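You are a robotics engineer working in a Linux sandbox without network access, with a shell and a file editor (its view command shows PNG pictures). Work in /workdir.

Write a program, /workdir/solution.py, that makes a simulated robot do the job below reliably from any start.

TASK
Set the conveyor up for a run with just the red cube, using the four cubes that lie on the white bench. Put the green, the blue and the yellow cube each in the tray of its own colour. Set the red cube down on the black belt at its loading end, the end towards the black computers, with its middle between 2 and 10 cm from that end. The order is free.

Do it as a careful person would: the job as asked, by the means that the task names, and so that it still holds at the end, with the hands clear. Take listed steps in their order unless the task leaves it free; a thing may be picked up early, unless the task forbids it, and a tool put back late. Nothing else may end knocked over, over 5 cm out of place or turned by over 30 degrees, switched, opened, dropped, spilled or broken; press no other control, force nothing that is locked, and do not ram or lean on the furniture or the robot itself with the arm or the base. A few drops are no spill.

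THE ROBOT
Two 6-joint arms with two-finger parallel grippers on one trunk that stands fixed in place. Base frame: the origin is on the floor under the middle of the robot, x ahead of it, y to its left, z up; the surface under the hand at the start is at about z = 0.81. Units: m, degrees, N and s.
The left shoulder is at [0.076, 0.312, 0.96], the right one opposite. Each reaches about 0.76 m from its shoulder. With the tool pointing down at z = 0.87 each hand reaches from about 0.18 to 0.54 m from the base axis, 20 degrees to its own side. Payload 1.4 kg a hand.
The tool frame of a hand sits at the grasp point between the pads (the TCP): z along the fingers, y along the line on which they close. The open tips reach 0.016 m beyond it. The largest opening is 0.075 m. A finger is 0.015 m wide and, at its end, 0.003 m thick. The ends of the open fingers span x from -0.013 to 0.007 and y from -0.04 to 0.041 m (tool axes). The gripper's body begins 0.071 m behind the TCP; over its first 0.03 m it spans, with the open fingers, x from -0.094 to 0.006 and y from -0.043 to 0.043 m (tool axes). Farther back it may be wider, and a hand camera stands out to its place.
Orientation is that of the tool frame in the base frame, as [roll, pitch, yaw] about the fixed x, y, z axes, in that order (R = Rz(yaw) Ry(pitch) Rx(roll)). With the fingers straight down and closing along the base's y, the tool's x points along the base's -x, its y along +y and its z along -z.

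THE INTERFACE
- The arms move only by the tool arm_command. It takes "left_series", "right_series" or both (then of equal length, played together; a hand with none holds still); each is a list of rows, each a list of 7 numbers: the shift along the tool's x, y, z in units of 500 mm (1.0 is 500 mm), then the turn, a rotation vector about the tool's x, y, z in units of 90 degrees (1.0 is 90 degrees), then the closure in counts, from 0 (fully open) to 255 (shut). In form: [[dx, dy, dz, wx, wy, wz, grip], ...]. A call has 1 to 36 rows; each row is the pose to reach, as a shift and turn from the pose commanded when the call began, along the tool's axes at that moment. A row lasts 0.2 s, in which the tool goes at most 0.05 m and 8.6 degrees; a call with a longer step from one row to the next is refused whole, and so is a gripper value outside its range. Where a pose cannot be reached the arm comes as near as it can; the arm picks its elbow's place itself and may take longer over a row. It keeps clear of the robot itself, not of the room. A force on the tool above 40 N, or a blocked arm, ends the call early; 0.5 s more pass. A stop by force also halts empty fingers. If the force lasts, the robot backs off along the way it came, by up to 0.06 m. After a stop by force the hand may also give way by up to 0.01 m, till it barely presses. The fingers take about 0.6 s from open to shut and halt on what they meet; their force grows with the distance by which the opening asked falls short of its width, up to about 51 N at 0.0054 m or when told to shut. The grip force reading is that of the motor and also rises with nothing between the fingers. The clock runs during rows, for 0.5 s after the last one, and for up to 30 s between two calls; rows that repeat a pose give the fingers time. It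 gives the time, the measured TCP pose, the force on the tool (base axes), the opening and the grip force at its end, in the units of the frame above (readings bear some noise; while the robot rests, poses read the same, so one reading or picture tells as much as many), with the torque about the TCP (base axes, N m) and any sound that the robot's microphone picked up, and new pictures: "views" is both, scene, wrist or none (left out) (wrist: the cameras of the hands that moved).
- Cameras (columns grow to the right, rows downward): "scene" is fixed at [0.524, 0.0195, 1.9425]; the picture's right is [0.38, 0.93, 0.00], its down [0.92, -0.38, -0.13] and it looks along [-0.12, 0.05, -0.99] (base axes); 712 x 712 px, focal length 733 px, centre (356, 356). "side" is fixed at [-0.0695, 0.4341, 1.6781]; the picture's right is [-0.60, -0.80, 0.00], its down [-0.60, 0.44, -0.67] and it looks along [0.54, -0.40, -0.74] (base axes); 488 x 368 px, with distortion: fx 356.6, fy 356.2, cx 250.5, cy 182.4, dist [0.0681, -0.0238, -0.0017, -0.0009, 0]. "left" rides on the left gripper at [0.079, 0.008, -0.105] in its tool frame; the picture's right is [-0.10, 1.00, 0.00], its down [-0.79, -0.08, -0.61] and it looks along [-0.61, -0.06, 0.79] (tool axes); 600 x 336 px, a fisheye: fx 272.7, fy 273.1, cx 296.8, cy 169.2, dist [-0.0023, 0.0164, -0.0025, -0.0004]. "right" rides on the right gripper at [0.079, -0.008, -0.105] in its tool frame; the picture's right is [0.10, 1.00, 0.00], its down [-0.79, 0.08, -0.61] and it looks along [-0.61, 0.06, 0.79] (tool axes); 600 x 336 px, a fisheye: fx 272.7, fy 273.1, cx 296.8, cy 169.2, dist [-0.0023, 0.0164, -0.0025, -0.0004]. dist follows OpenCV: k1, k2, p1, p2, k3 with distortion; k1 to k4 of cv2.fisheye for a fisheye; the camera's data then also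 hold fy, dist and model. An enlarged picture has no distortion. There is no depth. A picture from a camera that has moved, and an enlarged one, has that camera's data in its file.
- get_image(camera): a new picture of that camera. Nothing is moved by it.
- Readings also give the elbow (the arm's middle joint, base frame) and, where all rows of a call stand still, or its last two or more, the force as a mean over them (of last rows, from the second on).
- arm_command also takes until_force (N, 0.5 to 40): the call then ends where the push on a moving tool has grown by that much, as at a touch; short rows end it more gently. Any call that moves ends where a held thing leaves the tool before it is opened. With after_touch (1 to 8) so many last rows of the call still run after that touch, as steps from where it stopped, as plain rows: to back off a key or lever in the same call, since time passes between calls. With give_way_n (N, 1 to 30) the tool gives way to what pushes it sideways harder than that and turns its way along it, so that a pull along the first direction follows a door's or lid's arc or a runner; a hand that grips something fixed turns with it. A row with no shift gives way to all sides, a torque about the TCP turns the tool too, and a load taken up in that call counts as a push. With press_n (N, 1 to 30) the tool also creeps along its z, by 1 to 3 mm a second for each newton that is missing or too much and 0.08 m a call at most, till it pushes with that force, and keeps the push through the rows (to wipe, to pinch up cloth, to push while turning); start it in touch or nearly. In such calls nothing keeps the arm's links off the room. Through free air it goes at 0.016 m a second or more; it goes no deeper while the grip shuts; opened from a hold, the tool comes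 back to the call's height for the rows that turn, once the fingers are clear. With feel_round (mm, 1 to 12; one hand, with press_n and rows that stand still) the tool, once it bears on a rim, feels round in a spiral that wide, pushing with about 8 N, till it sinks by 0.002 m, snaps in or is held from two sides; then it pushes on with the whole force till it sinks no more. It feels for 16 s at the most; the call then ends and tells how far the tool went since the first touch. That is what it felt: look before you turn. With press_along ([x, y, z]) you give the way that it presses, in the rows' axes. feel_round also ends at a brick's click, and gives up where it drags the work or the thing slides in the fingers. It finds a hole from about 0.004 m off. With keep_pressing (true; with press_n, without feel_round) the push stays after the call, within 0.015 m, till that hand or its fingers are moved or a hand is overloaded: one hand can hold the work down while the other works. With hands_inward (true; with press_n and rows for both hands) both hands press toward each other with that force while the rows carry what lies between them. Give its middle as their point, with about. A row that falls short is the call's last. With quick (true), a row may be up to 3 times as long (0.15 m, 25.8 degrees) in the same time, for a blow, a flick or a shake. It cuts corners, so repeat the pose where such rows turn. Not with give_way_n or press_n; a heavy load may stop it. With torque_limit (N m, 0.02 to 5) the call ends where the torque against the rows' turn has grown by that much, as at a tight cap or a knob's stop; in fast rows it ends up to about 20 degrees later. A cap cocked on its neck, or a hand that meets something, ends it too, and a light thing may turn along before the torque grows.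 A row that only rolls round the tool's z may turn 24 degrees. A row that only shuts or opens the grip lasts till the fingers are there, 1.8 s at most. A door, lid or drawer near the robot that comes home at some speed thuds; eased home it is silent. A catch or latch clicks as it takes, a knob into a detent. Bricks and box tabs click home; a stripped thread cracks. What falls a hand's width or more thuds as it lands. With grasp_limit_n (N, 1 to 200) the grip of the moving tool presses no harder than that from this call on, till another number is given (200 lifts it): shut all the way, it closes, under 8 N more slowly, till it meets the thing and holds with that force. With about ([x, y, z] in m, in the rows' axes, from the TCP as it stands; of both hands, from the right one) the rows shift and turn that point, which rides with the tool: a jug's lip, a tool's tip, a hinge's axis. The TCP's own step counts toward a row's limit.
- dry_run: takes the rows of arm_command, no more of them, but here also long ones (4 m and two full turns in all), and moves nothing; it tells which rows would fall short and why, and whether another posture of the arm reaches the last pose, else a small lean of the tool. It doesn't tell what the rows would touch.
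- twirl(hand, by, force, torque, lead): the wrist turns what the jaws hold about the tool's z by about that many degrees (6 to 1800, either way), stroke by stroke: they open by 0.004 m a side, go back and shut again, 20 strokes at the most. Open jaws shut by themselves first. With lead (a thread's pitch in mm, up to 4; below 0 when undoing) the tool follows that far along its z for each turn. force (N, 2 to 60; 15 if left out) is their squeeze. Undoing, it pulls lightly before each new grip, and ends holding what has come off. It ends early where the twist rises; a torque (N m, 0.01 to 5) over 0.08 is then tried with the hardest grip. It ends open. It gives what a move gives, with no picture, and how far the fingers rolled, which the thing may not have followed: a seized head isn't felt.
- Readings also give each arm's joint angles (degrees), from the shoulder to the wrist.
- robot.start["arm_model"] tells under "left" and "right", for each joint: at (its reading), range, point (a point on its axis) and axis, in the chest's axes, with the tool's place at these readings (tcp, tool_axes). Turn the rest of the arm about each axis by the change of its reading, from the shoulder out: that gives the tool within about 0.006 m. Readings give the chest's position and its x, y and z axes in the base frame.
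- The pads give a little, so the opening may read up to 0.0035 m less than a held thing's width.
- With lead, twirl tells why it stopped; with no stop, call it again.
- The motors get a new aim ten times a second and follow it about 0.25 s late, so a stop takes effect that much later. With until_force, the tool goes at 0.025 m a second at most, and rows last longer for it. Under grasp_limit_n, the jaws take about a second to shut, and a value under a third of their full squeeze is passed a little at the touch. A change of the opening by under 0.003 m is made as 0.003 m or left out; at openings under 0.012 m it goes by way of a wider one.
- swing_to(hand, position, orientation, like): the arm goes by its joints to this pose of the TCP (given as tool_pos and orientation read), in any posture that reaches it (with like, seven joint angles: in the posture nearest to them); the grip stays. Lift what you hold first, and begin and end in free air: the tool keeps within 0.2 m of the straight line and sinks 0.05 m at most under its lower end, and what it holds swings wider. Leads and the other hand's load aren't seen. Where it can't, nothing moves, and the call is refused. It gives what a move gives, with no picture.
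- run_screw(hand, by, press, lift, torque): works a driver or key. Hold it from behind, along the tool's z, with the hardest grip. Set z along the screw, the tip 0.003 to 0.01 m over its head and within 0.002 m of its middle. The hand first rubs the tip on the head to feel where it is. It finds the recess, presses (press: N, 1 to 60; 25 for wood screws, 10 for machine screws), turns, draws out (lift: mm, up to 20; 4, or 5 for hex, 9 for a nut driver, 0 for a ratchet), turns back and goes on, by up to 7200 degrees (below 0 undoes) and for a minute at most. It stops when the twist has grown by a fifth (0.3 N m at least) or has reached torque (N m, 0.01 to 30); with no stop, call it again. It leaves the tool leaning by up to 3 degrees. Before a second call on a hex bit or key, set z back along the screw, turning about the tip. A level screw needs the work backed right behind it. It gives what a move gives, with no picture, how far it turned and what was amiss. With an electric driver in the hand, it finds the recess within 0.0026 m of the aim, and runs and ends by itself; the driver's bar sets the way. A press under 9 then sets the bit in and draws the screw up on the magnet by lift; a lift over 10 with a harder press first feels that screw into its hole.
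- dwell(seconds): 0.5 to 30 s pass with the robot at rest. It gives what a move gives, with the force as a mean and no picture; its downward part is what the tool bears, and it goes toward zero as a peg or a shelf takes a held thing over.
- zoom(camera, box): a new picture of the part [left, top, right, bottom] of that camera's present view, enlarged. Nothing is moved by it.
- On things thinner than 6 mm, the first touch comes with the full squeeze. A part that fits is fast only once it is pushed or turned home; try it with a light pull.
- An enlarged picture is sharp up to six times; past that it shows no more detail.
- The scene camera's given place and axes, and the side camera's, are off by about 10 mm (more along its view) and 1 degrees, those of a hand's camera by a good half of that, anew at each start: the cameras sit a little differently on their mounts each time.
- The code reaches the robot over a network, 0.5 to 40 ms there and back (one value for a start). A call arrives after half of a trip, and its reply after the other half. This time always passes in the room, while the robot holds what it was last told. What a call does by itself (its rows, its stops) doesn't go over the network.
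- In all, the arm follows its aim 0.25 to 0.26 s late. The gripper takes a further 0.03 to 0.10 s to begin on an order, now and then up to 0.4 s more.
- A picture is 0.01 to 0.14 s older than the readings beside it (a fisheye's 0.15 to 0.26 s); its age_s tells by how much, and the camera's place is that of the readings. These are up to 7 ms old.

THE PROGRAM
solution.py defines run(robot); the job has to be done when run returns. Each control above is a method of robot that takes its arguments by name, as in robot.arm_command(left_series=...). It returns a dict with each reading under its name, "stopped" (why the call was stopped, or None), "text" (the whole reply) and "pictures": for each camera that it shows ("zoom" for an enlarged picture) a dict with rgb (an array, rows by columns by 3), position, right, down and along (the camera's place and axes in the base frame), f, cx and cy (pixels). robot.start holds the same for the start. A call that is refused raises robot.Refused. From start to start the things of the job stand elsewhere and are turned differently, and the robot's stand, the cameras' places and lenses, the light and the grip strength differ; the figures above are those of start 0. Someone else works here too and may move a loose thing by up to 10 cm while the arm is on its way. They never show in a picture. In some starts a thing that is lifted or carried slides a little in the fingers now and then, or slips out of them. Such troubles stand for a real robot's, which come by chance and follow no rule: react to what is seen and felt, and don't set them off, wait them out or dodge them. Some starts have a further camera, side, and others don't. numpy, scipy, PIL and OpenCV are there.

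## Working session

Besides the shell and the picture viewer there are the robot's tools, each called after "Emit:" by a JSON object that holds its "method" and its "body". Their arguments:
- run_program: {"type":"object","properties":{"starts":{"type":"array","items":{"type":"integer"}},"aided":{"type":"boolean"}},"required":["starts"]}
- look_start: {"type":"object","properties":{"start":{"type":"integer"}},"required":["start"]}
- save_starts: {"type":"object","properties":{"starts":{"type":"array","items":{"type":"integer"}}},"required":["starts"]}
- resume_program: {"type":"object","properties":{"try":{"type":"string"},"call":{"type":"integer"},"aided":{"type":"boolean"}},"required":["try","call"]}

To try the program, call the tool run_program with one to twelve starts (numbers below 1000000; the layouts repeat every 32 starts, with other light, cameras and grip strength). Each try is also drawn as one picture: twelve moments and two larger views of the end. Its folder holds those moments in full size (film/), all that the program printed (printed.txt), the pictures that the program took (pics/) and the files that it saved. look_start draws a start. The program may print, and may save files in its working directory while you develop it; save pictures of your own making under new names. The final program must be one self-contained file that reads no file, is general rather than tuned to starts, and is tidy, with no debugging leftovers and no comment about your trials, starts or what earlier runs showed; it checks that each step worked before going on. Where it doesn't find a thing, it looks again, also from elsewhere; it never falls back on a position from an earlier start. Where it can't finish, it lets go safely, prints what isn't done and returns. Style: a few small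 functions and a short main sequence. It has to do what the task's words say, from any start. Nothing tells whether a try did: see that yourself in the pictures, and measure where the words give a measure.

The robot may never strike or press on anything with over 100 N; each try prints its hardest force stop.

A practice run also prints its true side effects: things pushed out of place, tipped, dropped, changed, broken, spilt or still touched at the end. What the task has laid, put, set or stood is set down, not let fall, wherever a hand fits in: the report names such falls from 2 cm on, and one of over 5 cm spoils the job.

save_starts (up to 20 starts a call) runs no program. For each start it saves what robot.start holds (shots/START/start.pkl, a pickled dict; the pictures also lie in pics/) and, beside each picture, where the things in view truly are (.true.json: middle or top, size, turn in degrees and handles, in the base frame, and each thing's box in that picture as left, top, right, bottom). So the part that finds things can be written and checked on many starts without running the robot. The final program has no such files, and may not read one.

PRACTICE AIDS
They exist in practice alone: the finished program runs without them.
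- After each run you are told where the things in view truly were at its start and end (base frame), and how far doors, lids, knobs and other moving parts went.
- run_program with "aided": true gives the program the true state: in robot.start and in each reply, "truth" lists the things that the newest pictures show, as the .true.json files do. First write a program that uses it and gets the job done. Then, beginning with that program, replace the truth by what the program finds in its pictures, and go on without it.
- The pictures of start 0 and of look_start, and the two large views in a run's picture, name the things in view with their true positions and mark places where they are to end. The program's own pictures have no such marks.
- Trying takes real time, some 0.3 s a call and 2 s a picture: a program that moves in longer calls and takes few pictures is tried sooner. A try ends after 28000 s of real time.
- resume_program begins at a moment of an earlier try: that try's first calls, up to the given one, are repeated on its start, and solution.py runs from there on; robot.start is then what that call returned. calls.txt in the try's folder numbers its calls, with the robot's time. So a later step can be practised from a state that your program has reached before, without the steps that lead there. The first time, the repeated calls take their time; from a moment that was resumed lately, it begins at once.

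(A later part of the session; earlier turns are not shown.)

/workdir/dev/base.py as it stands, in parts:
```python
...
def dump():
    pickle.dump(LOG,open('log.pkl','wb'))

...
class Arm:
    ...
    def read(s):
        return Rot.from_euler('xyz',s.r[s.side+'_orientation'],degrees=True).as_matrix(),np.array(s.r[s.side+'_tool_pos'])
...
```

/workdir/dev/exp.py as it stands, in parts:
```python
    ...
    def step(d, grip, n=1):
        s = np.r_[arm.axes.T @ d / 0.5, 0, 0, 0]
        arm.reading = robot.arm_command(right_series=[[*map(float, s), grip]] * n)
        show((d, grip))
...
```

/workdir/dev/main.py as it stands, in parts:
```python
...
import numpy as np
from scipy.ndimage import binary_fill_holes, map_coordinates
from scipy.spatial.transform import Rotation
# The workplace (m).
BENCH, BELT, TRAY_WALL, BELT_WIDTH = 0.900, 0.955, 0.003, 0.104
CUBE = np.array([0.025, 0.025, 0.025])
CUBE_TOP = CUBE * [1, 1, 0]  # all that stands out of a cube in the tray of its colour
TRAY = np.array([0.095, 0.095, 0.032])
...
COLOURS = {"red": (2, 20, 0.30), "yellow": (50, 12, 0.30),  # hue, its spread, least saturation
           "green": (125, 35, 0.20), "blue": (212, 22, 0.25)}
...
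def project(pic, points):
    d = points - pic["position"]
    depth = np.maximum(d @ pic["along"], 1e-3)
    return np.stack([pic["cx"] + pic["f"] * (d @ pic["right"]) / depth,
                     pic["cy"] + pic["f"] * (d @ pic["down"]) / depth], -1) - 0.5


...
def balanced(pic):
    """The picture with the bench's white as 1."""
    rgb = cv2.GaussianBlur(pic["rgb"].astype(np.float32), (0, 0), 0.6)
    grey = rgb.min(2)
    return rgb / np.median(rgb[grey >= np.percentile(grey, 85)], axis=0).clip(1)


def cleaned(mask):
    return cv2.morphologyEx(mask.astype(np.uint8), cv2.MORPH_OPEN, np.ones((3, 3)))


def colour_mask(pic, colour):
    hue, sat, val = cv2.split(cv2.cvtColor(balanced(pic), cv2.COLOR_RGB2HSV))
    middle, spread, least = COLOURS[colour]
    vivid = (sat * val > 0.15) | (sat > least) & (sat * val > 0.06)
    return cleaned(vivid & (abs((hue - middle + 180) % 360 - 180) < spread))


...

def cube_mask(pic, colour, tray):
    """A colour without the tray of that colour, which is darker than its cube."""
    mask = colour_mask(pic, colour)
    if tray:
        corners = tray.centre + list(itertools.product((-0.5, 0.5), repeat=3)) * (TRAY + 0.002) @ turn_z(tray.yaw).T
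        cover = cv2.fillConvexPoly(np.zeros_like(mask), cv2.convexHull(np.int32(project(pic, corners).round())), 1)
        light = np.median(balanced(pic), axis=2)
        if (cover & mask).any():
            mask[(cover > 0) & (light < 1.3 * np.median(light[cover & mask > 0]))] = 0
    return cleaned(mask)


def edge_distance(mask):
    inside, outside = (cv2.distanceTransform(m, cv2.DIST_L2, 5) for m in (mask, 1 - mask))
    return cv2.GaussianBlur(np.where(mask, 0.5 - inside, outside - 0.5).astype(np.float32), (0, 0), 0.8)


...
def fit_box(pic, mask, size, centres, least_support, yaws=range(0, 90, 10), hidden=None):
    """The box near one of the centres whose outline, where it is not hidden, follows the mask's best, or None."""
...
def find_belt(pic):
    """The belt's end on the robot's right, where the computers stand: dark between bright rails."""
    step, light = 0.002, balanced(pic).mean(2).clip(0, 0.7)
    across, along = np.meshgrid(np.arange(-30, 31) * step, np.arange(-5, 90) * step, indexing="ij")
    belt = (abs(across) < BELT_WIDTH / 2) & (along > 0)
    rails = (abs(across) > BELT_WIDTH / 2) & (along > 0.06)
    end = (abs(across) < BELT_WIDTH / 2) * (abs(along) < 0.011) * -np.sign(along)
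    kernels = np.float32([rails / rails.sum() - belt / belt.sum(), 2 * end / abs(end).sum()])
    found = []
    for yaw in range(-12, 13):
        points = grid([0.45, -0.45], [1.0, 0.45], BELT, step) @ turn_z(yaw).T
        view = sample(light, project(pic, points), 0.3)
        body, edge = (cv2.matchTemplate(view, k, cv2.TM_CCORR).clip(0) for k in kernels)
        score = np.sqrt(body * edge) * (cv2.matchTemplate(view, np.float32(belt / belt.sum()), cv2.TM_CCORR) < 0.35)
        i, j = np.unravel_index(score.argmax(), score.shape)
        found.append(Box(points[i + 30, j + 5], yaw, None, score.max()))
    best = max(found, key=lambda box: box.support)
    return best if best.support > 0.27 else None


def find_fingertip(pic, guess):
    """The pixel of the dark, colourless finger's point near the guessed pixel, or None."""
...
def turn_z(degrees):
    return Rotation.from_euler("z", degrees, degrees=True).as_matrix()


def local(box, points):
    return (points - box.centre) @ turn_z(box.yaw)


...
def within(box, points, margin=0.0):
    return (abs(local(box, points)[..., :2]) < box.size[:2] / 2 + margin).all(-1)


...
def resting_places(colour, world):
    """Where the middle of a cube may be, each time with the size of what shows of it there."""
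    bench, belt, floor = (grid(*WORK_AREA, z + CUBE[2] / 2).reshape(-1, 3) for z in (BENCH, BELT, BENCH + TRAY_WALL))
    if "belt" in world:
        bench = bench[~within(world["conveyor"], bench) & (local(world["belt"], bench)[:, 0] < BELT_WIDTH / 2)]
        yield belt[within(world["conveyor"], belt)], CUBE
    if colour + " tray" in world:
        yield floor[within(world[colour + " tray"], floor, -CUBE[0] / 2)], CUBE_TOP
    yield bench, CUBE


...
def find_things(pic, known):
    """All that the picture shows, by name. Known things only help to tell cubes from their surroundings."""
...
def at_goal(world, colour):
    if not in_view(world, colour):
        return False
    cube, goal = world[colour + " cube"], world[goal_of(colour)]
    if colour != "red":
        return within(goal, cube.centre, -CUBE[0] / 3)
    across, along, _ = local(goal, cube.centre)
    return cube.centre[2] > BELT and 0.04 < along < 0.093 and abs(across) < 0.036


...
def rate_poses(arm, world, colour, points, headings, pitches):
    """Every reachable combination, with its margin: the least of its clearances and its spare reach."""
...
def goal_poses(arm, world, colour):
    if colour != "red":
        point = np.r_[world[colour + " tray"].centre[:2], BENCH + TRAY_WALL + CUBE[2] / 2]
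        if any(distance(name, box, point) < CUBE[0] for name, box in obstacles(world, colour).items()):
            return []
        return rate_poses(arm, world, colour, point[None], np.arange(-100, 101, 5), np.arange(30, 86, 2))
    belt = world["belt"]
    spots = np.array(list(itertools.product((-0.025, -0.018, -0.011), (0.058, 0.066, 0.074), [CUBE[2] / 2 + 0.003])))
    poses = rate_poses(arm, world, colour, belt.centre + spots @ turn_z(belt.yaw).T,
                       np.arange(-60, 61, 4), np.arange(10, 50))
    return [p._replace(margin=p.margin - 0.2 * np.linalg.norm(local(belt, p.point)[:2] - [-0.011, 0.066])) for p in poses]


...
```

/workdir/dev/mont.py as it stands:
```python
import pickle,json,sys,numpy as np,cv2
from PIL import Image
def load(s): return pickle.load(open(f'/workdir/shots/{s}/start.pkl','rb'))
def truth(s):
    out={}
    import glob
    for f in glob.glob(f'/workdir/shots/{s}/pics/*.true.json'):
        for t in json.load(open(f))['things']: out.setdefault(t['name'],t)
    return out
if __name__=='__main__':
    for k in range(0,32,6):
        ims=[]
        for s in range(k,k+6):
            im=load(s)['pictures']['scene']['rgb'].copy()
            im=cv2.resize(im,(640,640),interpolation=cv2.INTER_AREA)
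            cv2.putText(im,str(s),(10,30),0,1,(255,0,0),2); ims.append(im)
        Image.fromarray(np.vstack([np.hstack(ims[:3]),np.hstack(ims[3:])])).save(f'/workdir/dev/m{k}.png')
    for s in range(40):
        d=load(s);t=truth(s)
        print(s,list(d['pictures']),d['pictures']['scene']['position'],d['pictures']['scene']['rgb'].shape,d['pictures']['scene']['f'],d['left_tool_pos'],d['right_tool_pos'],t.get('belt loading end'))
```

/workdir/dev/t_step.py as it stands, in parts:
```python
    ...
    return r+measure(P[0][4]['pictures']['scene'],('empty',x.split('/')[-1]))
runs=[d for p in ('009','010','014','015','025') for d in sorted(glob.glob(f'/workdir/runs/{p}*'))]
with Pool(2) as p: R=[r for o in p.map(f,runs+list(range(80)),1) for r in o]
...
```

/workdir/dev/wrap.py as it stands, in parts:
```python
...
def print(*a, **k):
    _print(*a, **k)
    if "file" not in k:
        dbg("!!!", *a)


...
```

```bash
cd /workdir/dev; cp main.py main_v5.py; python3 - <<'E'
s=open('main.py').read()
old=s[s.index('def cube_mask'):s.index('def edge_distance')]
new='''def cube_mask(pic, colour, tray):
    """A colour without the tray of that colour. A cube in it is lighter than the tray and than the floor around it."""
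    mask = colour_mask(pic, colour)
    if tray:
        corners = tray.centre + list(itertools.product((-0.5, 0.5), repeat=3)) * (TRAY + 0.002) @ turn_z(tray.yaw).T
        cover = cv2.fillConvexPoly(np.zeros_like(mask), cv2.convexHull(np.int32(project(pic, corners).round())), 1)
        if (cover & mask).any():
            light = np.median(balanced(pic), axis=2) * cover
            span = int(0.7 * CUBE[0] * pic["f"] / np.linalg.norm(tray.centre - pic["position"])) * 2 + 1
            floor = cv2.morphologyEx(light, cv2.MORPH_OPEN, np.ones((span, span)))
            mask[(cover > 0) & (light < 1.3 * floor.clip(np.median(light[cover & mask > 0])))] = 0
    return cleaned(mask)


'''
open('main.py','w').write(s.replace(old,new))
E
sed -i "s/('009','010','014','015','025')/('009','010','014','015','016','017','018','019','020','021','022','025')/" t_step.py; time python3 t_step.py
```

```text
empty green 121
[[1.31 1.31 1.33 1.33 1.33 1.35]
 [1.09 1.09 1.1  1.1  1.1  1.13]
 [0.   0.   0.   0.   0.   0.  ]
 [0.   0.   0.   0.   0.   0.  ]]
empty blue 121
[[1.29 1.29 1.29 1.3  1.3  1.32]
 [1.1  1.1  1.1  1.1  1.1  1.11]
 [0.   0.   0.   0.   0.   0.  ]
 [0.   0.   0.   0.   0.   0.  ]]
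empty yellow 121
[[1.34 1.34 1.36 1.37 1.37 1.4 ]
 [1.12 1.12 1.12 1.12 1.12 1.13]
 [0.   0.   0.   0.   0.   0.63]
 [0.   0.   0.   0.   0.   1.07]]
full green 41
[[1.23 1.53 1.57 1.58 1.58 1.58]
 [1.05 1.11 1.12 1.15 1.16 1.18]
 [0.   0.99 1.   1.   1.   1.  ]
 [0.   1.58 1.62 1.62 1.63 1.63]]
full blue 41
[[1.24 1.66 1.73 1.73 1.73 1.74]
 [1.06 1.3  1.35 1.36 1.37 1.38]
 [0.   0.99 1.   1.   1.   1.  ]
 [0.   1.68 1.69 1.71 1.73 1.74]]
full yellow 41
[[1.25 1.47 1.49 1.54 1.55 1.56]
 [1.07 1.21 1.24 1.25 1.25 1.26]
 [0.   0.97 0.99 1.   1.   1.  ]
 [0.   1.49 1.5  1.51 1.52 1.55]]
real	2m14.480s
user	4m19.059s
sys	0m5.209s
```

```bash
cd /workdir/dev; python3 - <<'E'
import pickle
R=pickle.load(open('step.pkl','rb'))
for r in R:
    if (r[0][0]=='empty' and r[4]>0) or (r[0][0]=='full' and r[4]<0.99): print(r)
E
```

```text
(('full', '016_start19'), 'blue', 1.24, 1.06, 0, 0.0)
(('full', '018_start26'), 'green', 1.23, 1.05, 0, 0.0)
(('full', '018_start26'), 'yellow', 1.25, 1.07, 0, 0.0)
(('full', '019_start22'), 'yellow', 1.49, 1.24, 0.97, 1.85)
(('empty', 55), 'yellow', 1.34, 1.11, 0.63, 1.07)
```

```bash
cd /workdir/dev; python3 - <<'E'
s=open('main.py').read()
s=s.replace('light = np.median(balanced(pic), axis=2) * cover','light = np.where(mask, np.median(balanced(pic), axis=2), 1) * cover')
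open('main.py','w').write(s)
E
time python3 t_step.py; python3 - <<'E'
import pickle
R=pickle.load(open('/workdir/dev/step.pkl','rb'))
for r in R:
    if (r[0][0]=='empty' and r[4]>0) or (r[0][0]=='full' and r[4]<0.99): print(r)
E
```

```text
empty green 121
[[1.31 1.31 1.33 1.33 1.33 1.35]
 [1.09 1.09 1.1  1.1  1.1  1.13]
 [0.   0.   0.   0.   0.   0.  ]
 [0.   0.   0.   0.   0.   0.  ]]
empty blue 121
[[1.29 1.29 1.29 1.3  1.3  1.32]
 [1.1  1.1  1.1  1.1  1.1  1.11]
 [0.   0.   0.   0.   0.   0.  ]
 [0.   0.   0.   0.   0.   0.  ]]
empty yellow 121
[[1.34 1.34 1.36 1.37 1.37 1.4 ]
 [1.12 1.12 1.12 1.12 1.12 1.13]
 [0.   0.   0.   0.   0.   0.63]
 [0.   0.   0.   0.   0.   1.07]]
full green 41
[[1.23 1.53 1.57 1.58 1.58 1.58]
 [1.05 1.11 1.12 1.15 1.16 1.18]
 [0.   0.99 1.   1.   1.   1.  ]
 [0.   1.58 1.62 1.62 1.63 1.63]]
full blue 41
[[1.24 1.66 1.73 1.73 1.73 1.74]
 [1.06 1.3  1.35 1.36 1.37 1.38]
 [0.   0.99 1.   1.   1.   1.  ]
 [0.   1.68 1.69 1.71 1.73 1.74]]
full yellow 41
[[1.25 1.47 1.49 1.54 1.55 1.56]
 [1.07 1.21 1.24 1.25 1.25 1.26]
 [0.   0.97 0.99 1.   1.   1.  ]
 [0.   1.49 1.5  1.51 1.52 1.55]]
(('full', '016_start19'), 'blue', 1.24, 1.06, 0, 0.0)
(('full', '018_start26'), 'green', 1.23, 1.05, 0, 0.0)
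(('full', '018_start26'), 'yellow', 1.25, 1.07, 0, 0.0)
(('full', '019_start22'), 'yellow', 1.49, 1.24, 0.97, 1.85)
(('empty', 55), 'yellow', 1.34, 1.11, 0.63, 1.07)
real	2m7.930s
user	4m6.966s
sys	0m4.915s
```

```bash
cd /workdir/dev; cat > t5.py <<'E'
from main import *
from mont import load,truth
from PIL import Image
pic=load(55)['pictures']['scene'];w=find_things(pic,{})
t=w['yellow tray'];u,v=project(pic,t.centre).astype(int)
m=cube_mask(pic,'yellow',t);m0=colour_mask(pic,'yellow')
a=pic['rgb'].copy();b=a.copy();c=a.copy();b[m>0]=[255,0,255];c[m0>0]=[255,0,255]
l=(np.median(balanced(pic),axis=2)*255).clip(0,255).astype('uint8');l=np.dstack([l]*3)
Image.fromarray(np.hstack([x[v-70:v+70,u-70:u+70] for x in (a,b,c,l)])).resize((1680,420),0).save('v.png')
E
python3 t5.py
```

```text
(no output)
```

View /workdir/dev/v.png

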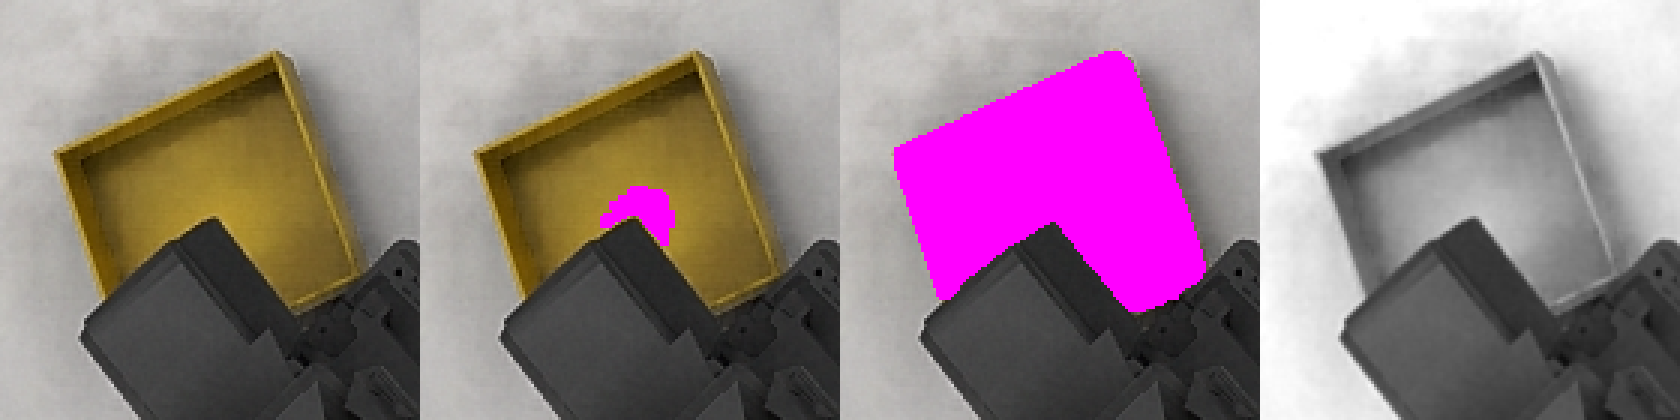

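```bash
cd /workdir/dev; python3 - <<'E'
s=open('main.py').read()
old=s[s.index('def cube_mask'):s.index('def edge_distance')]
new='''def cube_mask(pic, colour, tray):
    """A colour without the tray of that colour. A cube in it is lighter than the tray and than the floor around it."""
    mask = colour_mask(pic, colour)
    if tray:
        corners = tray.centre + list(itertools.product((-0.5, 0.5), repeat=3)) * (TRAY + 0.002) @ turn_z(tray.yaw).T
        cover = cv2.fillConvexPoly(np.zeros_like(mask), cv2.convexHull(np.int32(project(pic, corners).round())), 1)
        if (cover & mask).any():
            light = np.median(balanced(pic), axis=2)
            span = int(0.7 * CUBE[0] * pic["f"] / np.linalg.norm(tray.centre - pic["position"])) * 2 + 1
            floor = cleaned(np.where(cv2.erode(mask, np.ones((5, 5))), light, 1) * cover * 100, span) / 100
            mask[(cover > 0) & (light < 1.3 * floor.clip(np.median(light[cover & mask > 0])))] = 0
    return cleaned(mask)


'''
new=new.replace('''            floor = cleaned(np.where(cv2.erode(mask, np.ones((5, 5))), light, 1) * cover * 100, span) / 100
''','''            floor = grey_opening(np.where(cv2.erode(mask, np.ones((5, 5))), light, 1) * cover, span)
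''')
s=s.replace(old,new).replace('from scipy.ndimage import binary_fill_holes, map_coordinates','from scipy.ndimage import binary_fill_holes, grey_opening, map_coordinates')
open('main.py','w').write(s)
E
time python3 t_step.py; python3 - <<'E'
import pickle
R=pickle.load(open('/workdir/dev/step.pkl','rb'))
for r in R:
    if (r[0][0]=='empty' and r[4]>0) or (r[0][0]=='full' and r[4]<0.99): print(r)
E
```

```text
empty green 121
[[1.31 1.31 1.33 1.33 1.33 1.35]
 [1.09 1.09 1.1  1.1  1.1  1.13]
 [0.   0.   0.   0.   0.   0.  ]
 [0.   0.   0.   0.   0.   0.  ]]
empty blue 121
[[1.29 1.29 1.29 1.3  1.3  1.32]
 [1.1  1.1  1.1  1.1  1.1  1.11]
 [0.   0.   0.   0.   0.   0.  ]
 [0.   0.   0.   0.   0.   0.  ]]
empty yellow 121
[[1.34 1.34 1.36 1.37 1.37 1.4 ]
 [1.12 1.12 1.12 1.12 1.12 1.13]
 [0.   0.   0.   0.   0.   0.  ]
 [0.   0.   0.   0.   0.   0.  ]]
full green 41
[[1.23 1.53 1.57 1.58 1.58 1.58]
 [1.05 1.11 1.12 1.15 1.16 1.18]
 [0.   0.99 1.   1.   1.   1.  ]
 [0.   1.58 1.62 1.62 1.63 1.63]]
full blue 41
[[1.24 1.66 1.73 1.73 1.73 1.74]
 [1.06 1.3  1.35 1.36 1.37 1.38]
 [0.   0.99 1.   1.   1.   1.  ]
 [0.   1.68 1.69 1.71 1.73 1.74]]
full yellow 41
[[1.25 1.47 1.49 1.54 1.55 1.56]
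 [1.07 1.21 1.24 1.25 1.25 1.26]
 [0.   0.97 0.99 1.   1.   1.  ]
 [0.   1.49 1.5  1.51 1.52 1.55]]
(('full', '016_start19'), 'blue', 1.24, 1.06, 0, 0.0)
(('full', '018_start26'), 'green', 1.23, 1.05, 0, 0.0)
(('full', '018_start26'), 'yellow', 1.25, 1.07, 0, 0.0)
(('full', '019_start22'), 'yellow', 1.49, 1.24, 0.97, 1.85)
real	2m20.025s
user	4m32.214s
sys	0m3.812s
```

Emit:
{"method": "save_starts", "body": {"starts": [200,201,202,203,204,205,206,207,208,209,210,211,212,213,214,215,216,217,218,219]}}

```text
shots/200: start.pkl, pics/000_scene.true.json, pics/000_right.true.json, pics/000_left.true.json, pics/000_side.true.json
shots/201: start.pkl, pics/000_scene.true.json, pics/000_right.true.json, pics/000_left.true.json, pics/000_side.true.json
shots/202: start.pkl, pics/000_scene.true.json, pics/000_right.true.json, pics/000_left.true.json, pics/000_side.true.json
shots/203: start.pkl, pics/000_scene.true.json, pics/000_right.true.json, pics/000_left.true.json, pics/000_side.true.json
shots/204: start.pkl, pics/000_scene.true.json, pics/000_right.true.json, pics/000_left.true.json, pics/000_side.true.json
shots/205: start.pkl, pics/000_scene.true.json, pics/000_right.true.json, pics/000_left.true.json, pics/000_side.true.json
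shots/206: start.pkl, pics/000_scene.true.json, pics/000_right.true.json, pics/000_left.true.json, pics/000_side.true.json
shots/207: start.pkl, pics/000_scene.true.json, pics/000_right.true.json, pics/000_left.true.json, pics/000_side.true.json
shots/208: start.pkl, pics/000_scene.true.json, pics/000_right.true.json, pics/000_left.true.json, pics/000_side.true.json
shots/209: start.pkl, pics/000_scene.true.json, pics/000_right.true.json, pics/000_left.true.json, pics/000_side.true.json
shots/210: start.pkl, pics/000_scene.true.json, pics/000_right.true.json, pics/000_left.true.json, pics/000_side.true.json
shots/211: start.pkl, pics/000_scene.true.json, pics/000_right.true.json, pics/000_left.true.json, pics/000_side.true.json
shots/212: start.pkl, pics/000_scene.true.json, pics/000_right.true.json, pics/000_left.true.json, pics/000_side.true.json
shots/213: start.pkl, pics/000_scene.true.json, pics/000_right.true.json, pics/000_left.true.json, pics/000_side.true.json
shots/214: start.pkl, pics/000_scene.true.json, pics/000_right.true.json, pics/000_left.true.json, pics/000_side.true.json
shots/215: start.pkl, pics/000_scene.true.json, pics/000_right.true.json, pics/000_left.true.json, pics/000_side.true.json
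shots/216: start.pkl, pics/000_scene.true.json, pics/000_right.true.json, pics/000_left.true.json, pics/000_side.true.json
shots/217: start.pkl, pics/000_scene.true.json, pics/000_right.true.json, pics/000_left.true.json, pics/000_side.true.json
shots/218: start.pkl, pics/000_scene.true.json, pics/000_right.true.json, pics/000_left.true.json, pics/000_side.true.json
shots/219: start.pkl, pics/000_scene.true.json, pics/000_right.true.json, pics/000_left.true.json, pics/000_side.true.json
```

Emit:
{"method": "save_starts", "body": {"starts": [220,221,222,223,224,225,226,227,228,229,230,231,232,233,234,235,236,237,238,239]}}

```text
shots/220: start.pkl, pics/000_scene.true.json, pics/000_right.true.json, pics/000_left.true.json, pics/000_side.true.json
shots/221: start.pkl, pics/000_scene.true.json, pics/000_right.true.json, pics/000_left.true.json, pics/000_side.true.json
shots/222: start.pkl, pics/000_scene.true.json, pics/000_right.true.json, pics/000_left.true.json, pics/000_side.true.json
shots/223: start.pkl, pics/000_scene.true.json, pics/000_right.true.json, pics/000_left.true.json, pics/000_side.true.json
shots/224: start.pkl, pics/000_scene.true.json, pics/000_right.true.json, pics/000_left.true.json, pics/000_side.true.json
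shots/225: start.pkl, pics/000_scene.true.json, pics/000_right.true.json, pics/000_left.true.json, pics/000_side.true.json
shots/226: start.pkl, pics/000_scene.true.json, pics/000_right.true.json, pics/000_left.true.json, pics/000_side.true.json
shots/227: start.pkl, pics/000_scene.true.json, pics/000_right.true.json, pics/000_left.true.json, pics/000_side.true.json
shots/228: start.pkl, pics/000_scene.true.json, pics/000_right.true.json, pics/000_left.true.json, pics/000_side.true.json
shots/229: start.pkl, pics/000_scene.true.json, pics/000_right.true.json, pics/000_left.true.json, pics/000_side.true.json
shots/230: start.pkl, pics/000_scene.true.json, pics/000_right.true.json, pics/000_left.true.json, pics/000_side.true.json
shots/231: start.pkl, pics/000_scene.true.json, pics/000_right.true.json, pics/000_left.true.json, pics/000_side.true.json
shots/232: start.pkl, pics/000_scene.true.json, pics/000_right.true.json, pics/000_left.true.json, pics/000_side.true.json
shots/233: start.pkl, pics/000_scene.true.json, pics/000_right.true.json, pics/000_left.true.json, pics/000_side.true.json
shots/234: start.pkl, pics/000_scene.true.json, pics/000_right.true.json, pics/000_left.true.json, pics/000_side.true.json
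shots/235: start.pkl, pics/000_scene.true.json, pics/000_right.true.json, pics/000_left.true.json, pics/000_side.true.json
shots/236: start.pkl, pics/000_scene.true.json, pics/000_right.true.json, pics/000_left.true.json, pics/000_side.true.json
shots/237: start.pkl, pics/000_scene.true.json, pics/000_right.true.json, pics/000_left.true.json, pics/000_side.true.json
shots/238: start.pkl, pics/000_scene.true.json, pics/000_right.true.json, pics/000_left.true.json, pics/000_side.true.json
shots/239: start.pkl, pics/000_scene.true.json, pics/000_right.true.json, pics/000_left.true.json, pics/000_side.true.json
```

Emit:
{"method": "save_starts", "body": {"starts": [240,241,242,243,244,245,246,247,248,249,250,251,252,253,254,255,256,257,258,259]}}

```text
shots/240: start.pkl, pics/000_scene.true.json, pics/000_right.true.json, pics/000_left.true.json, pics/000_side.true.json
shots/241: start.pkl, pics/000_scene.true.json, pics/000_right.true.json, pics/000_left.true.json, pics/000_side.true.json
shots/242: start.pkl, pics/000_scene.true.json, pics/000_right.true.json, pics/000_left.true.json, pics/000_side.true.json
shots/243: start.pkl, pics/000_scene.true.json, pics/000_right.true.json, pics/000_left.true.json, pics/000_side.true.json
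shots/244: start.pkl, pics/000_scene.true.json, pics/000_right.true.json, pics/000_left.true.json, pics/000_side.true.json
shots/245: start.pkl, pics/000_scene.true.json, pics/000_right.true.json, pics/000_left.true.json, pics/000_side.true.json
shots/246: start.pkl, pics/000_scene.true.json, pics/000_right.true.json, pics/000_left.true.json, pics/000_side.true.json
shots/247: start.pkl, pics/000_scene.true.json, pics/000_right.true.json, pics/000_left.true.json, pics/000_side.true.json
shots/248: start.pkl, pics/000_scene.true.json, pics/000_right.true.json, pics/000_left.true.json, pics/000_side.true.json
shots/249: start.pkl, pics/000_scene.true.json, pics/000_right.true.json, pics/000_left.true.json, pics/000_side.true.json
shots/250: start.pkl, pics/000_scene.true.json, pics/000_right.true.json, pics/000_left.true.json, pics/000_side.true.json
shots/251: start.pkl, pics/000_scene.true.json, pics/000_right.true.json, pics/000_left.true.json, pics/000_side.true.json
shots/252: start.pkl, pics/000_scene.true.json, pics/000_right.true.json, pics/000_left.true.json, pics/000_side.true.json
shots/253: start.pkl, pics/000_scene.true.json, pics/000_right.true.json, pics/000_left.true.json, pics/000_side.true.json
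shots/254: start.pkl, pics/000_scene.true.json, pics/000_right.true.json, pics/000_left.true.json, pics/000_side.true.json
shots/255: start.pkl, pics/000_scene.true.json, pics/000_right.true.json, pics/000_left.true.json, pics/000_side.true.json
shots/256: start.pkl, pics/000_scene.true.json, pics/000_right.true.json, pics/000_left.true.json, pics/000_side.true.json
shots/257: start.pkl, pics/000_scene.true.json, pics/000_right.true.json, pics/000_left.true.json, pics/000_side.true.json
shots/258: start.pkl, pics/000_scene.true.json, pics/000_right.true.json, pics/000_left.true.json, pics/000_side.true.json
shots/259: start.pkl, pics/000_scene.true.json, pics/000_right.true.json, pics/000_left.true.json, pics/000_side.true.json
```

Emit:
{"method": "save_starts", "body": {"starts": [260,261,262,263,264,265,266,267,268,269,270,271,272,273,274,275,276,277,278,279]}}

```text
shots/260: start.pkl, pics/000_scene.true.json, pics/000_right.true.json, pics/000_left.true.json, pics/000_side.true.json
shots/261: start.pkl, pics/000_scene.true.json, pics/000_right.true.json, pics/000_left.true.json, pics/000_side.true.json
shots/262: start.pkl, pics/000_scene.true.json, pics/000_right.true.json, pics/000_left.true.json, pics/000_side.true.json
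shots/263: start.pkl, pics/000_scene.true.json, pics/000_right.true.json, pics/000_left.true.json, pics/000_side.true.json
shots/264: start.pkl, pics/000_scene.true.json, pics/000_right.true.json, pics/000_left.true.json, pics/000_side.true.json
shots/265: start.pkl, pics/000_scene.true.json, pics/000_right.true.json, pics/000_left.true.json, pics/000_side.true.json
shots/266: start.pkl, pics/000_scene.true.json, pics/000_right.true.json, pics/000_left.true.json, pics/000_side.true.json
shots/267: start.pkl, pics/000_scene.true.json, pics/000_right.true.json, pics/000_left.true.json, pics/000_side.true.json
shots/268: start.pkl, pics/000_scene.true.json, pics/000_right.true.json, pics/000_left.true.json, pics/000_side.true.json
shots/269: start.pkl, pics/000_scene.true.json, pics/000_right.true.json, pics/000_left.true.json, pics/000_side.true.json
shots/270: start.pkl, pics/000_scene.true.json, pics/000_right.true.json, pics/000_left.true.json, pics/000_side.true.json
shots/271: start.pkl, pics/000_scene.true.json, pics/000_right.true.json, pics/000_left.true.json, pics/000_side.true.json
shots/272: start.pkl, pics/000_scene.true.json, pics/000_right.true.json, pics/000_left.true.json, pics/000_side.true.json
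shots/273: start.pkl, pics/000_scene.true.json, pics/000_right.true.json, pics/000_left.true.json, pics/000_side.true.json
shots/274: start.pkl, pics/000_scene.true.json, pics/000_right.true.json, pics/000_left.true.json, pics/000_side.true.json
shots/275: start.pkl, pics/000_scene.true.json, pics/000_right.true.json, pics/000_left.true.json, pics/000_side.true.json
shots/276: start.pkl, pics/000_scene.true.json, pics/000_right.true.json, pics/000_left.true.json, pics/000_side.true.json
shots/277: start.pkl, pics/000_scene.true.json, pics/000_right.true.json, pics/000_left.true.json, pics/000_side.true.json
shots/278: start.pkl, pics/000_scene.true.json, pics/000_right.true.json, pics/000_left.true.json, pics/000_side.true.json
shots/279: start.pkl, pics/000_scene.true.json, pics/000_right.true.json, pics/000_left.true.json, pics/000_side.true.json
```

```bash
cd /workdir/dev; cat > t_all.py <<'E'
from main import *
from mont import load,truth
from multiprocessing import Pool
import sys,pickle
np.set_printoptions(precision=3,suppress=True,linewidth=200)
def f(s):
    pic=load(s)['pictures']['scene'];w=find_things(pic,{});t=truth(s)
    names=[n for n in w if n in t]
    miss=[n for n in t if ('cube' in n or 'tray' in n) and n not in w]
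    e=np.array([w[n].centre-t[n]['centre'] for n in names])[:,:2];off=np.median(e,0)
    r=dict(s=s,miss=miss,dev=np.linalg.norm(e-off,axis=1).max()*1000,off=np.linalg.norm(off)*1000,
      tray=min(w[n].support for n in names if 'tray' in n),cube=min(w[n].support for n in names if 'cube' in n))
    if 'belt' not in w: r['miss'].append('belt');return r
    m=t['belt loading end'];mc=np.array(m.get('top',m.get('centre')))
    spot=w['belt'].centre+turn_z(w['belt'].yaw)@[-0.011,0.066,0]
    r['bx'],r['by']=(spot[:2]-off-mc[:2])*1000;r['bs']=w['belt'].support;r['byaw']=w['belt'].yaw
    F=[]
    for c in COLOURS:
        mask=cube_mask(pic,c,w.get(c+' tray'))
        for g,size in resting_places(c,w):
            g=g[~within(w[c+' cube'],g,0.015)] if c+' cube' in w else g
            b=fit_box(pic,mask,size,g+(CUBE-size)/2,0)
            F.append((b.support if b else 0,c,float(g[0,2].round(3)),None if not b else b.centre.round(3)))
    r['false'],*r['fw']=max(F,key=lambda x:x[0])
    return r
S=list(range(80))+list(range(200,280))
with Pool(2) as p: R=p.map(f,S,1)
pickle.dump(R,open('all.pkl','wb'))
print('missing',[(r['s'],r['miss']) for r in R if r['miss']])
for k in ('dev','off','tray','cube','bx','by','bs','byaw','false'):
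    a=sorted((round(float(r[k]),2),r['s']) for r in R if k in r);print(k,a[:4],a[-4:])
print([(r['s'],round(float(r['false']),2),r['fw']) for r in R if r.get('false',0)>0.63])
E
time python3 t_all.py
```

```text
missing []
dev [(0.83, 3), (0.99, 239), (1.01, 221), (1.1, 26)] [(10.06, 22), (10.94, 244), (12.98, 271), (13.17, 11)]
off [(0.86, 243), (1.16, 207), (2.3, 79), (3.03, 200)] [(38.82, 59), (41.13, 72), (44.49, 258), (53.8, 12)]
tray [(0.74, 55), (0.74, 215), (0.75, 19), (0.75, 46)] [(1.0, 271), (1.0, 274), (1.0, 277), (1.0, 278)]
cube [(0.94, 79), (0.97, 22), (0.98, 8), (0.99, 0)] [(1.0, 274), (1.0, 277), (1.0, 278), (1.0, 279)]
bx [(-20.28, 22), (-19.78, 67), (-19.1, 79), (-19.09, 52)] [(-7.42, 71), (-7.29, 216), (-6.81, 11), (-5.5, 271)]
by [(-30.32, 245), (-26.39, 204), (-25.6, 28), (-25.0, 5)] [(-7.56, 206), (-7.1, 49), (-7.0, 79), (-6.99, 219)]
bs [(0.35, 28), (0.35, 245), (0.35, 254), (0.36, 242)] [(0.45, 30), (0.45, 38), (0.45, 44), (0.45, 249)]
byaw [(-5.0, 244), (-4.0, 37), (-4.0, 52), (-4.0, 72)] [(-1.0, 266), (-1.0, 273), (-1.0, 274), (0.0, 271)]
false [(0.52, 51), (0.52, 275), (0.54, 6), (0.55, 59)] [(0.72, 271), (0.73, 25), (0.73, 26), (0.76, 236)]
[(0, 0.66, ['blue', 0.967, array([0.653, 0.091, 0.95 ])]), (1, 0.69, ['blue', 0.967, array([ 0.691, -0.019,  0.951])]), (2, 0.64, ['blue', 0.967, array([0.711, 0.04 , 0.945])]), (3, 0.67, ['blue', 0.967, array([0.682, 0.106, 0.951])]), (8, 0.69, ['blue', 0.967, array([0.712, 0.079, 0.956])]), (9, 0.69, ['blue', 0.967, array([0.65 , 0.03 , 0.954])]), (10, 0.71, ['blue', 0.967, array([0.678, 0.094, 0.949])]), (11, 0.7, ['blue', 0.967, array([ 0.71 , -0.012,  0.952])]), (13, 0.66, ['blue', 0.967, array([ 0.685, -0.008,  0.957])]), (14, 0.68, ['blue', 0.967, array([0.697, 0.003, 0.946])]), (15, 0.72, ['blue',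 0.967, array([0.708, 0.105, 0.955])]), (17, 0.72, ['blue', 0.967, array([0.71 , 0.011, 0.95 ])]), (18, 0.63, ['blue', 0.967, array([0.712, 0.096, 0.949])]), (20, 0.68, ['blue', 0.967, array([0.71 , 0.094, 0.95 ])]), (21, 0.67, ['blue', 0.967, array([0.717, 0.142, 0.948])]), (22, 0.68, ['blue', 0.967, array([0.705, 0.025, 0.953])]), (24, 0.66, ['blue', 0.967, array([0.72 , 0.037, 0.95 ])]), (25, 0.73, ['blue', 0.967, array([0.695, 0.076, 0.946])]), (26, 0.73, ['blue', 0.967, array([ 0.709, -0.013,  0.953])]), (27, 0.63, ['blue', 0.967, array([ 0.731, -0.024,  0.944])]), (29, 0.66, ['blue', 0.967, array([0.693, 0.095, 0.947])]), (30, 0.63, ['blue', 0.967, array([ 0.697, -0.015,  0.953])]), (31, 0.64, ['blue', 0.967, array([0.71 , 0.158, 0.941])]), (32, 0.69, ['blue', 0.967, array([0.645, 0.122, 0.954])]), (33, 0.64, ['blue', 0.967, array([ 0.697, -0.002,  0.958])]), (35, 0.64, ['blue', 0.967, array([0.704, 0.099, 0.944])]), (37, 0.67, ['blue', 0.967, array([ 0.689, -0.014,  0.961])]), (38, 0.66, ['blue', 0.967, array([0.703, 0.141, 0.951])]), (39, 0.64, ['blue', 0.967, array([0.695, 0.088, 0.942])]), (40, 0.7, ['blue', 0.967, array([0.689, 0.07 , 0.949])]), (41, 0.71, ['blue', 0.967, array([0.645, 0.04 , 0.958])]), (44, 0.68, ['blue', 0.967, array([0.628, 0.05 , 0.955])]), (46, 0.69, ['blue', 0.967, array([0.689, 0.005, 0.944])]), (47, 0.63, ['blue', 0.967, array([0.69 , 0.107, 0.949])]), (49, 0.63, ['blue', 0.967, array([ 0.708, -0.009,  0.946])]), (50, 0.63, ['blue', 0.967, array([0.699, 0.086, 0.956])]), (52, 0.65, ['blue', 0.967, array([0.708, 0.093, 0.953])]), (54, 0.66, ['blue', 0.967, array([0.709, 0.037, 0.952])]), (55, 0.68, ['blue', 0.967, array([ 0.698, -0.022,  0.95 ])]), (56, 0.64, ['blue', 0.967, array([0.713, 0.016, 0.946])]), (57, 0.63, ['blue', 0.967, array([0.826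, 0.233, 0.95 ])]), (60, 0.68, ['blue', 0.967, array([0.704, 0.085, 0.945])]), (61, 0.63, ['blue', 0.967, array([0.698, 0.109, 0.95 ])]), (62, 0.66, ['blue', 0.967, array([0.701, 0.001, 0.943])]), (63, 0.64, ['blue', 0.967, array([0.703, 0.131, 0.951])]), (65, 0.69, ['blue', 0.967, array([0.715, 0.009, 0.95 ])]), (68, 0.72, ['blue', 0.967, array([0.693, 0.116, 0.956])]), (70, 0.7, ['blue', 0.967, array([0.686, 0.153, 0.953])]), (71, 0.64, ['blue', 0.967, array([0.696, 0.08 , 0.953])]), (72, 0.65, ['blue', 0.967, array([0.717, 0.13 , 0.946])]), (73, 0.67, ['blue', 0.967, array([0.675, 0.043, 0.951])]), (75, 0.68, ['blue', 0.967, array([ 0.695, -0.001,  0.944])]), (200, 0.67, ['blue', 0.967, array([0.699, 0.094, 0.948])]), (201, 0.7, ['blue', 0.967, array([0.656, 0.069, 0.957])]), (202, 0.68, ['blue', 0.967, array([0.683, 0.102, 0.951])]), (204, 0.67, ['blue', 0.967, array([0.659, 0.044, 0.946])]), (208, 0.69, ['blue', 0.967, array([0.711, 0.066, 0.951])]), (210, 0.64, ['blue', 0.967, array([0.689, 0.087, 0.948])]), (212, 0.63, ['blue', 0.967, array([0.72 , 0.112, 0.95 ])]), (213, 0.65, ['blue', 0.967, array([0.692, 0.127, 0.946])]), (214, 0.67, ['blue', 0.967, array([0.709, 0.046, 0.952])]), (215, 0.7, ['blue', 0.967, array([0.724, 0.028, 0.95 ])]), (217, 0.64, ['blue', 0.967, array([0.687, 0.093, 0.955])]), (222, 0.67, ['blue', 0.967, array([ 0.706, -0.025,  0.955])]), (223, 0.7, ['blue', 0.967, array([0.708, 0.15 , 0.947])]), (224, 0.66, ['blue', 0.967, array([0.656, 0.103, 0.953])]), (226, 0.69, ['blue', 0.967, array([0.715, 0.049, 0.948])]), (228, 0.69, ['blue', 0.967, array([0.71 , 0.091, 0.947])]), (229, 0.69, ['blue', 0.967, array([0.696, 0.011, 0.947])]), (230, 0.63, ['blue', 0.967, array([0.701, 0.133, 0.946])]), (232, 0.65, ['blue', 0.967, array([0.7  , 0.08 , 0.953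])]), (233, 0.68, ['blue', 0.967, array([0.637, 0.036, 0.952])]), (235, 0.7, ['blue', 0.967, array([ 0.699, -0.002,  0.954])]), (236, 0.76, ['blue', 0.967, array([0.618, 0.037, 0.955])]), (239, 0.64, ['blue', 0.967, array([0.698, 0.098, 0.951])]), (240, 0.66, ['blue', 0.967, array([0.704, 0.035, 0.946])]), (241, 0.7, ['blue', 0.967, array([0.711, 0.011, 0.948])]), (244, 0.64, ['blue', 0.967, array([0.7  , 0.106, 0.948])]), (246, 0.65, ['blue', 0.967, array([0.695, 0.026, 0.957])]), (247, 0.68, ['blue', 0.967, array([0.673, 0.009, 0.95 ])]), (248, 0.69, ['blue', 0.967, array([0.706, 0.031, 0.954])]), (249, 0.63, ['green', 0.912, array([ 0.529, -0.093,  0.909])]), (250, 0.67, ['blue', 0.967, array([ 0.697, -0.008,  0.947])]), (252, 0.68, ['blue', 0.967, array([0.689, 0.091, 0.952])]), (253, 0.67, ['blue', 0.967, array([0.692, 0.085, 0.944])]), (257, 0.7, ['blue', 0.967, array([ 0.703, -0.011,  0.95 ])]), (258, 0.67, ['blue', 0.967, array([0.71 , 0.083, 0.958])]), (260, 0.7, ['blue', 0.967, array([0.675, 0.112, 0.955])]), (261, 0.65, ['blue', 0.967, array([0.691, 0.001, 0.945])]), (262, 0.64, ['blue', 0.967, array([0.703, 0.152, 0.946])]), (264, 0.67, ['blue', 0.967, array([0.693, 0.096, 0.949])]), (265, 0.67, ['blue', 0.967, array([0.642, 0.036, 0.944])]), (266, 0.72, ['blue', 0.967, array([0.712, 0.083, 0.95 ])]), (268, 0.65, ['blue', 0.967, array([0.674, 0.047, 0.953])]), (270, 0.67, ['blue', 0.967, array([0.687, 0.001, 0.956])]), (271, 0.72, ['blue', 0.967, array([0.684, 0.11 , 0.955])]), (272, 0.64, ['blue', 0.967, array([0.705, 0.059, 0.944])]), (276, 0.64, ['blue', 0.967, array([0.835, 0.227, 0.948])]), (277, 0.65, ['blue', 0.967, array([0.734, 0.128, 0.948])]), (278, 0.71, ['blue', 0.967, array([0.719, 0.04 , 0.959])])]
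real	2m14.664s
user	4m19.961s
sys	0m4.001s
```

```bash
cd /workdir/dev; cat > t_by.py <<'E'
from main import *
from mont import load,truth
import pickle
R=pickle.load(open('all.pkl','rb'))
A=[]
for r in R:
    s=r['s'];pic=load(s)['pictures']['scene'];m=truth(s)['belt loading end'];mc=np.array(m.get('top',m.get('centre')))
    d=pic['position']-(mc-[0,0.082,0])
    A.append([s,-d[1]/d[2],-d[0]/d[2],r['by'],r['bx'],r['byaw'],r['bs'],pic['f']/d[2]])
A=np.array(A)
import matplotlib;matplotlib.use('Agg');import matplotlib.pyplot as plt
f,ax=plt.subplots(1,3,figsize=(15,5))
ax[0].scatter(A[:,1],A[:,3],c=A[:,5]);ax[0].set_title('by vs tan along');ax[1].scatter(A[:,5],A[:,3]);ax[1].set_title('by vs yaw');ax[2].scatter(A[:,2],A[:,4],c=A[:,5]);ax[2].set_title('bx vs tan across')
plt.savefig('v.png',dpi=80)
X=np.c_[np.ones(len(A)),A[:,1],A[:,5]+2];c=np.linalg.lstsq(X,A[:,3],rcond=None)[0];res=A[:,3]-X@c;print(c,res.std(),res.min(),res.max(),A[:,3].std())
E
python3 t_by.py
```

```text
Traceback (most recent call last):
  File "/workdir/dev/t_by.py", line 11, in <module>
    import matplotlib;matplotlib.use('Agg');import matplotlib.pyplot as plt
    ^^^^^^^^^^^^^^^^^
ModuleNotFoundError: No module named 'matplotlib'
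```

```bash
cd /workdir/dev; sed -i -e '/matplotlib/d' -e '/^f,ax/d' -e '/^ax\[0\]/d' -e '/plt.save/d' t_by.py; cat >> t_by.py <<'E'
np.set_printoptions(precision=2,suppress=True,linewidth=200)
o=np.argsort(A[:,1])
for ch in np.array_split(o,10): print(A[ch,1].mean().round(2),np.sort(A[ch,3]).round(0))
E
python3 t_by.py; python3 - <<'E'
import json,glob
for s in (28,245):
    print([t for t in json.load(open(f'/workdir/shots/{s}/pics/000_scene.true.json'))['things'] if 'belt' in t['name']])
E
```

```text
[-18.9536388  -19.2190197    1.69871158] 2.4583671931912954 -6.771612627479161 5.932603644013664 4.514802075436824
-0.49 [-19. -15. -14. -14. -14. -13. -13. -12. -12. -12. -11. -11. -10. -10.  -9.  -8.]
-0.37 [-17. -15. -15. -14. -13. -12. -12. -12. -12. -12. -11. -11. -10.  -8.  -7.  -7.]
-0.3 [-20. -16. -15. -14. -14. -13. -13. -13. -13. -12. -12. -11. -10. -10.  -9.  -9.]
-0.24 [-21. -18. -17. -17. -17. -16. -15. -14. -14. -14. -12. -12. -11. -10. -10.  -7.]
-0.17 [-22. -20. -18. -17. -16. -16. -15. -15. -15. -14. -14. -14. -14. -14. -13. -12.]
-0.13 [-21. -20. -19. -18. -18. -18. -18. -17. -17. -17. -16. -16. -15. -15. -15. -12.]
-0.07 [-21. -21. -20. -20. -20. -19. -18. -18. -18. -17. -17. -17. -15. -15. -12. -12.]
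-0.03 [-22. -22. -22. -21. -21. -21. -20. -20. -19. -19. -19. -19. -19. -17. -17. -13.]
0.04 [-26. -25. -25. -24. -21. -21. -21. -21. -19. -19. -19. -19. -18. -18. -17. -16.]
0.14 [-30. -26. -25. -24. -24. -23. -23. -23. -22. -22. -22. -22. -22. -21. -19. -18.]
[{'name': 'belt loading end', 'top': [0.754, 0.003, 0.955], 'size': [0.09, 0.09], 'yaw': -92.0}]
[{'name': 'belt loading end', 'top': [0.754, 0.053, 0.955], 'size': [0.09, 0.09], 'yaw': -92.0}]
```

```bash
cd /workdir/dev; python3 - <<'E'
s=open('main.py').read()
def rep(a,b):
    global s
    assert s.count(a)==1,a
    s=s.replace(a,b)
rep('BENCH, BELT, TRAY_WALL, BELT_WIDTH = 0.900, 0.955, 0.003, 0.104\n','BENCH, BELT = 0.900, 0.955  # heights\nBELT_WIDTH, ROLLER_RADIUS, TRAY_WALL = 0.104, 0.022, 0.003\nBELT_SPOT = (-0.011, 0.072)  # for the red cube: across the belt from its middle, along it from its very end\n')
rep('''    best = max(found, key=lambda box: box.support)
    return best if best.support > 0.27 else None
''','''    best = max(found, key=lambda box: box.support)
    _, behind, above = local(best, pic["position"])
    overhang = ROLLER_RADIUS * ((np.hypot(behind, above) - behind) / above - 1)  # of the roller's outline, seen aslant
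    return best._replace(centre=best.centre + turn_z(best.yaw) @ [0, overhang, 0]) if best.support > 0.27 else None
''')
rep('''        yield belt[within(world["conveyor"], belt)], CUBE
''','''        if colour == "red":
            yield belt[within(world["conveyor"], belt)], CUBE
''')
rep('0.04 < along < 0.093','0.047 < along < 0.097')
rep('''    spots = np.array(list(itertools.product((-0.025, -0.018, -0.011), (0.058, 0.066, 0.074), [CUBE[2] / 2 + 0.003])))
    poses = rate_poses(arm, world, colour, belt.centre + spots @ turn_z(belt.yaw).T,
                       np.arange(-60, 61, 4), np.arange(10, 50))
    return [p._replace(margin=p.margin - 0.2 * np.linalg.norm(local(belt, p.point)[:2] - [-0.011, 0.066])) for p in poses]
''','''    spots = np.r_[BELT_SPOT, CUBE[2] / 2 + 0.003] + 0.007 * np.array([*itertools.product((-2, -1, 0), (-1, 0, 1), [0])])
    poses = rate_poses(arm, world, colour, belt.centre + spots @ turn_z(belt.yaw).T,
                       np.arange(-60, 61, 4), np.arange(10, 50))
    return [p._replace(margin=p.margin - 0.2 * np.linalg.norm(local(belt, p.point)[:2] - BELT_SPOT)) for p in poses]
''')
open('main.py','w').write(s)
E
sed -i -e 's/\[-0.011,0.066,0\]/[*BELT_SPOT,0]/' -e '$d' t_all.py; echo "print([(r['s'],round(float(r['false']),2),r['fw']) for r in R if r.get('false',0)>0.61])" >> t_all.py; python3 t_all.py; cat t_plan2.py
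```

```text
missing []
dev [(0.83, 3), (0.99, 239), (1.01, 221), (1.1, 26)] [(10.06, 22), (10.94, 244), (12.98, 271), (13.17, 11)]
off [(0.86, 243), (1.16, 207), (2.3, 79), (3.03, 200)] [(38.82, 59), (41.13, 72), (44.49, 258), (53.8, 12)]
tray [(0.74, 55), (0.74, 215), (0.75, 19), (0.75, 46)] [(1.0, 271), (1.0, 274), (1.0, 277), (1.0, 278)]
cube [(0.94, 79), (0.97, 22), (0.98, 8), (0.99, 0)] [(1.0, 274), (1.0, 277), (1.0, 278), (1.0, 279)]
bx [(-20.22, 22), (-19.6, 67), (-19.12, 79), (-19.05, 52)] [(-7.35, 71), (-7.3, 216), (-6.77, 11), (-5.5, 271)]
by [(-20.33, 244), (-20.03, 204), (-19.63, 11), (-19.22, 258)] [(-7.49, 256), (-7.47, 79), (-7.08, 49), (-5.41, 219)]
bs [(0.35, 28), (0.35, 245), (0.35, 254), (0.36, 242)] [(0.45, 30), (0.45, 38), (0.45, 44), (0.45, 249)]
byaw [(-5.0, 244), (-4.0, 37), (-4.0, 52), (-4.0, 72)] [(-1.0, 266), (-1.0, 273), (-1.0, 274), (0.0, 271)]
false [(0.0, 0), (0.0, 1), (0.0, 4), (0.0, 5)] [(0.6, 258), (0.63, 249), (0.63, 270), (0.64, 71)]
[(71, 0.64, ['green', 0.912, array([ 0.51 , -0.171,  0.909])]), (249, 0.63, ['green', 0.912, array([ 0.529, -0.093,  0.909])]), (270, 0.63, ['green', 0.912, array([ 0.534, -0.2  ,  0.91 ])])]
from t_plan import *
import re
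from multiprocessing import Pool
def one(a):
    s,sh=a
    for x in arms.values():x.shift=np.array(sh)
    return sim(tworld(s))
if __name__=='__main__':
  for sh in ([0,0,0],[0,0,0.02],[0.008,0,0.022]):
    R=Pool(4).map(one,[(s,sh) for s in range(32)])
    m=[min(int(v) for v in re.findall(r':(-?\d+)',r)) for r in R]
    print(sh,sorted(m))
    for s,r in enumerate(R):
        if m[s]<7 or '*' in r or 'STUCK' in r:print('  ',s,r)
```

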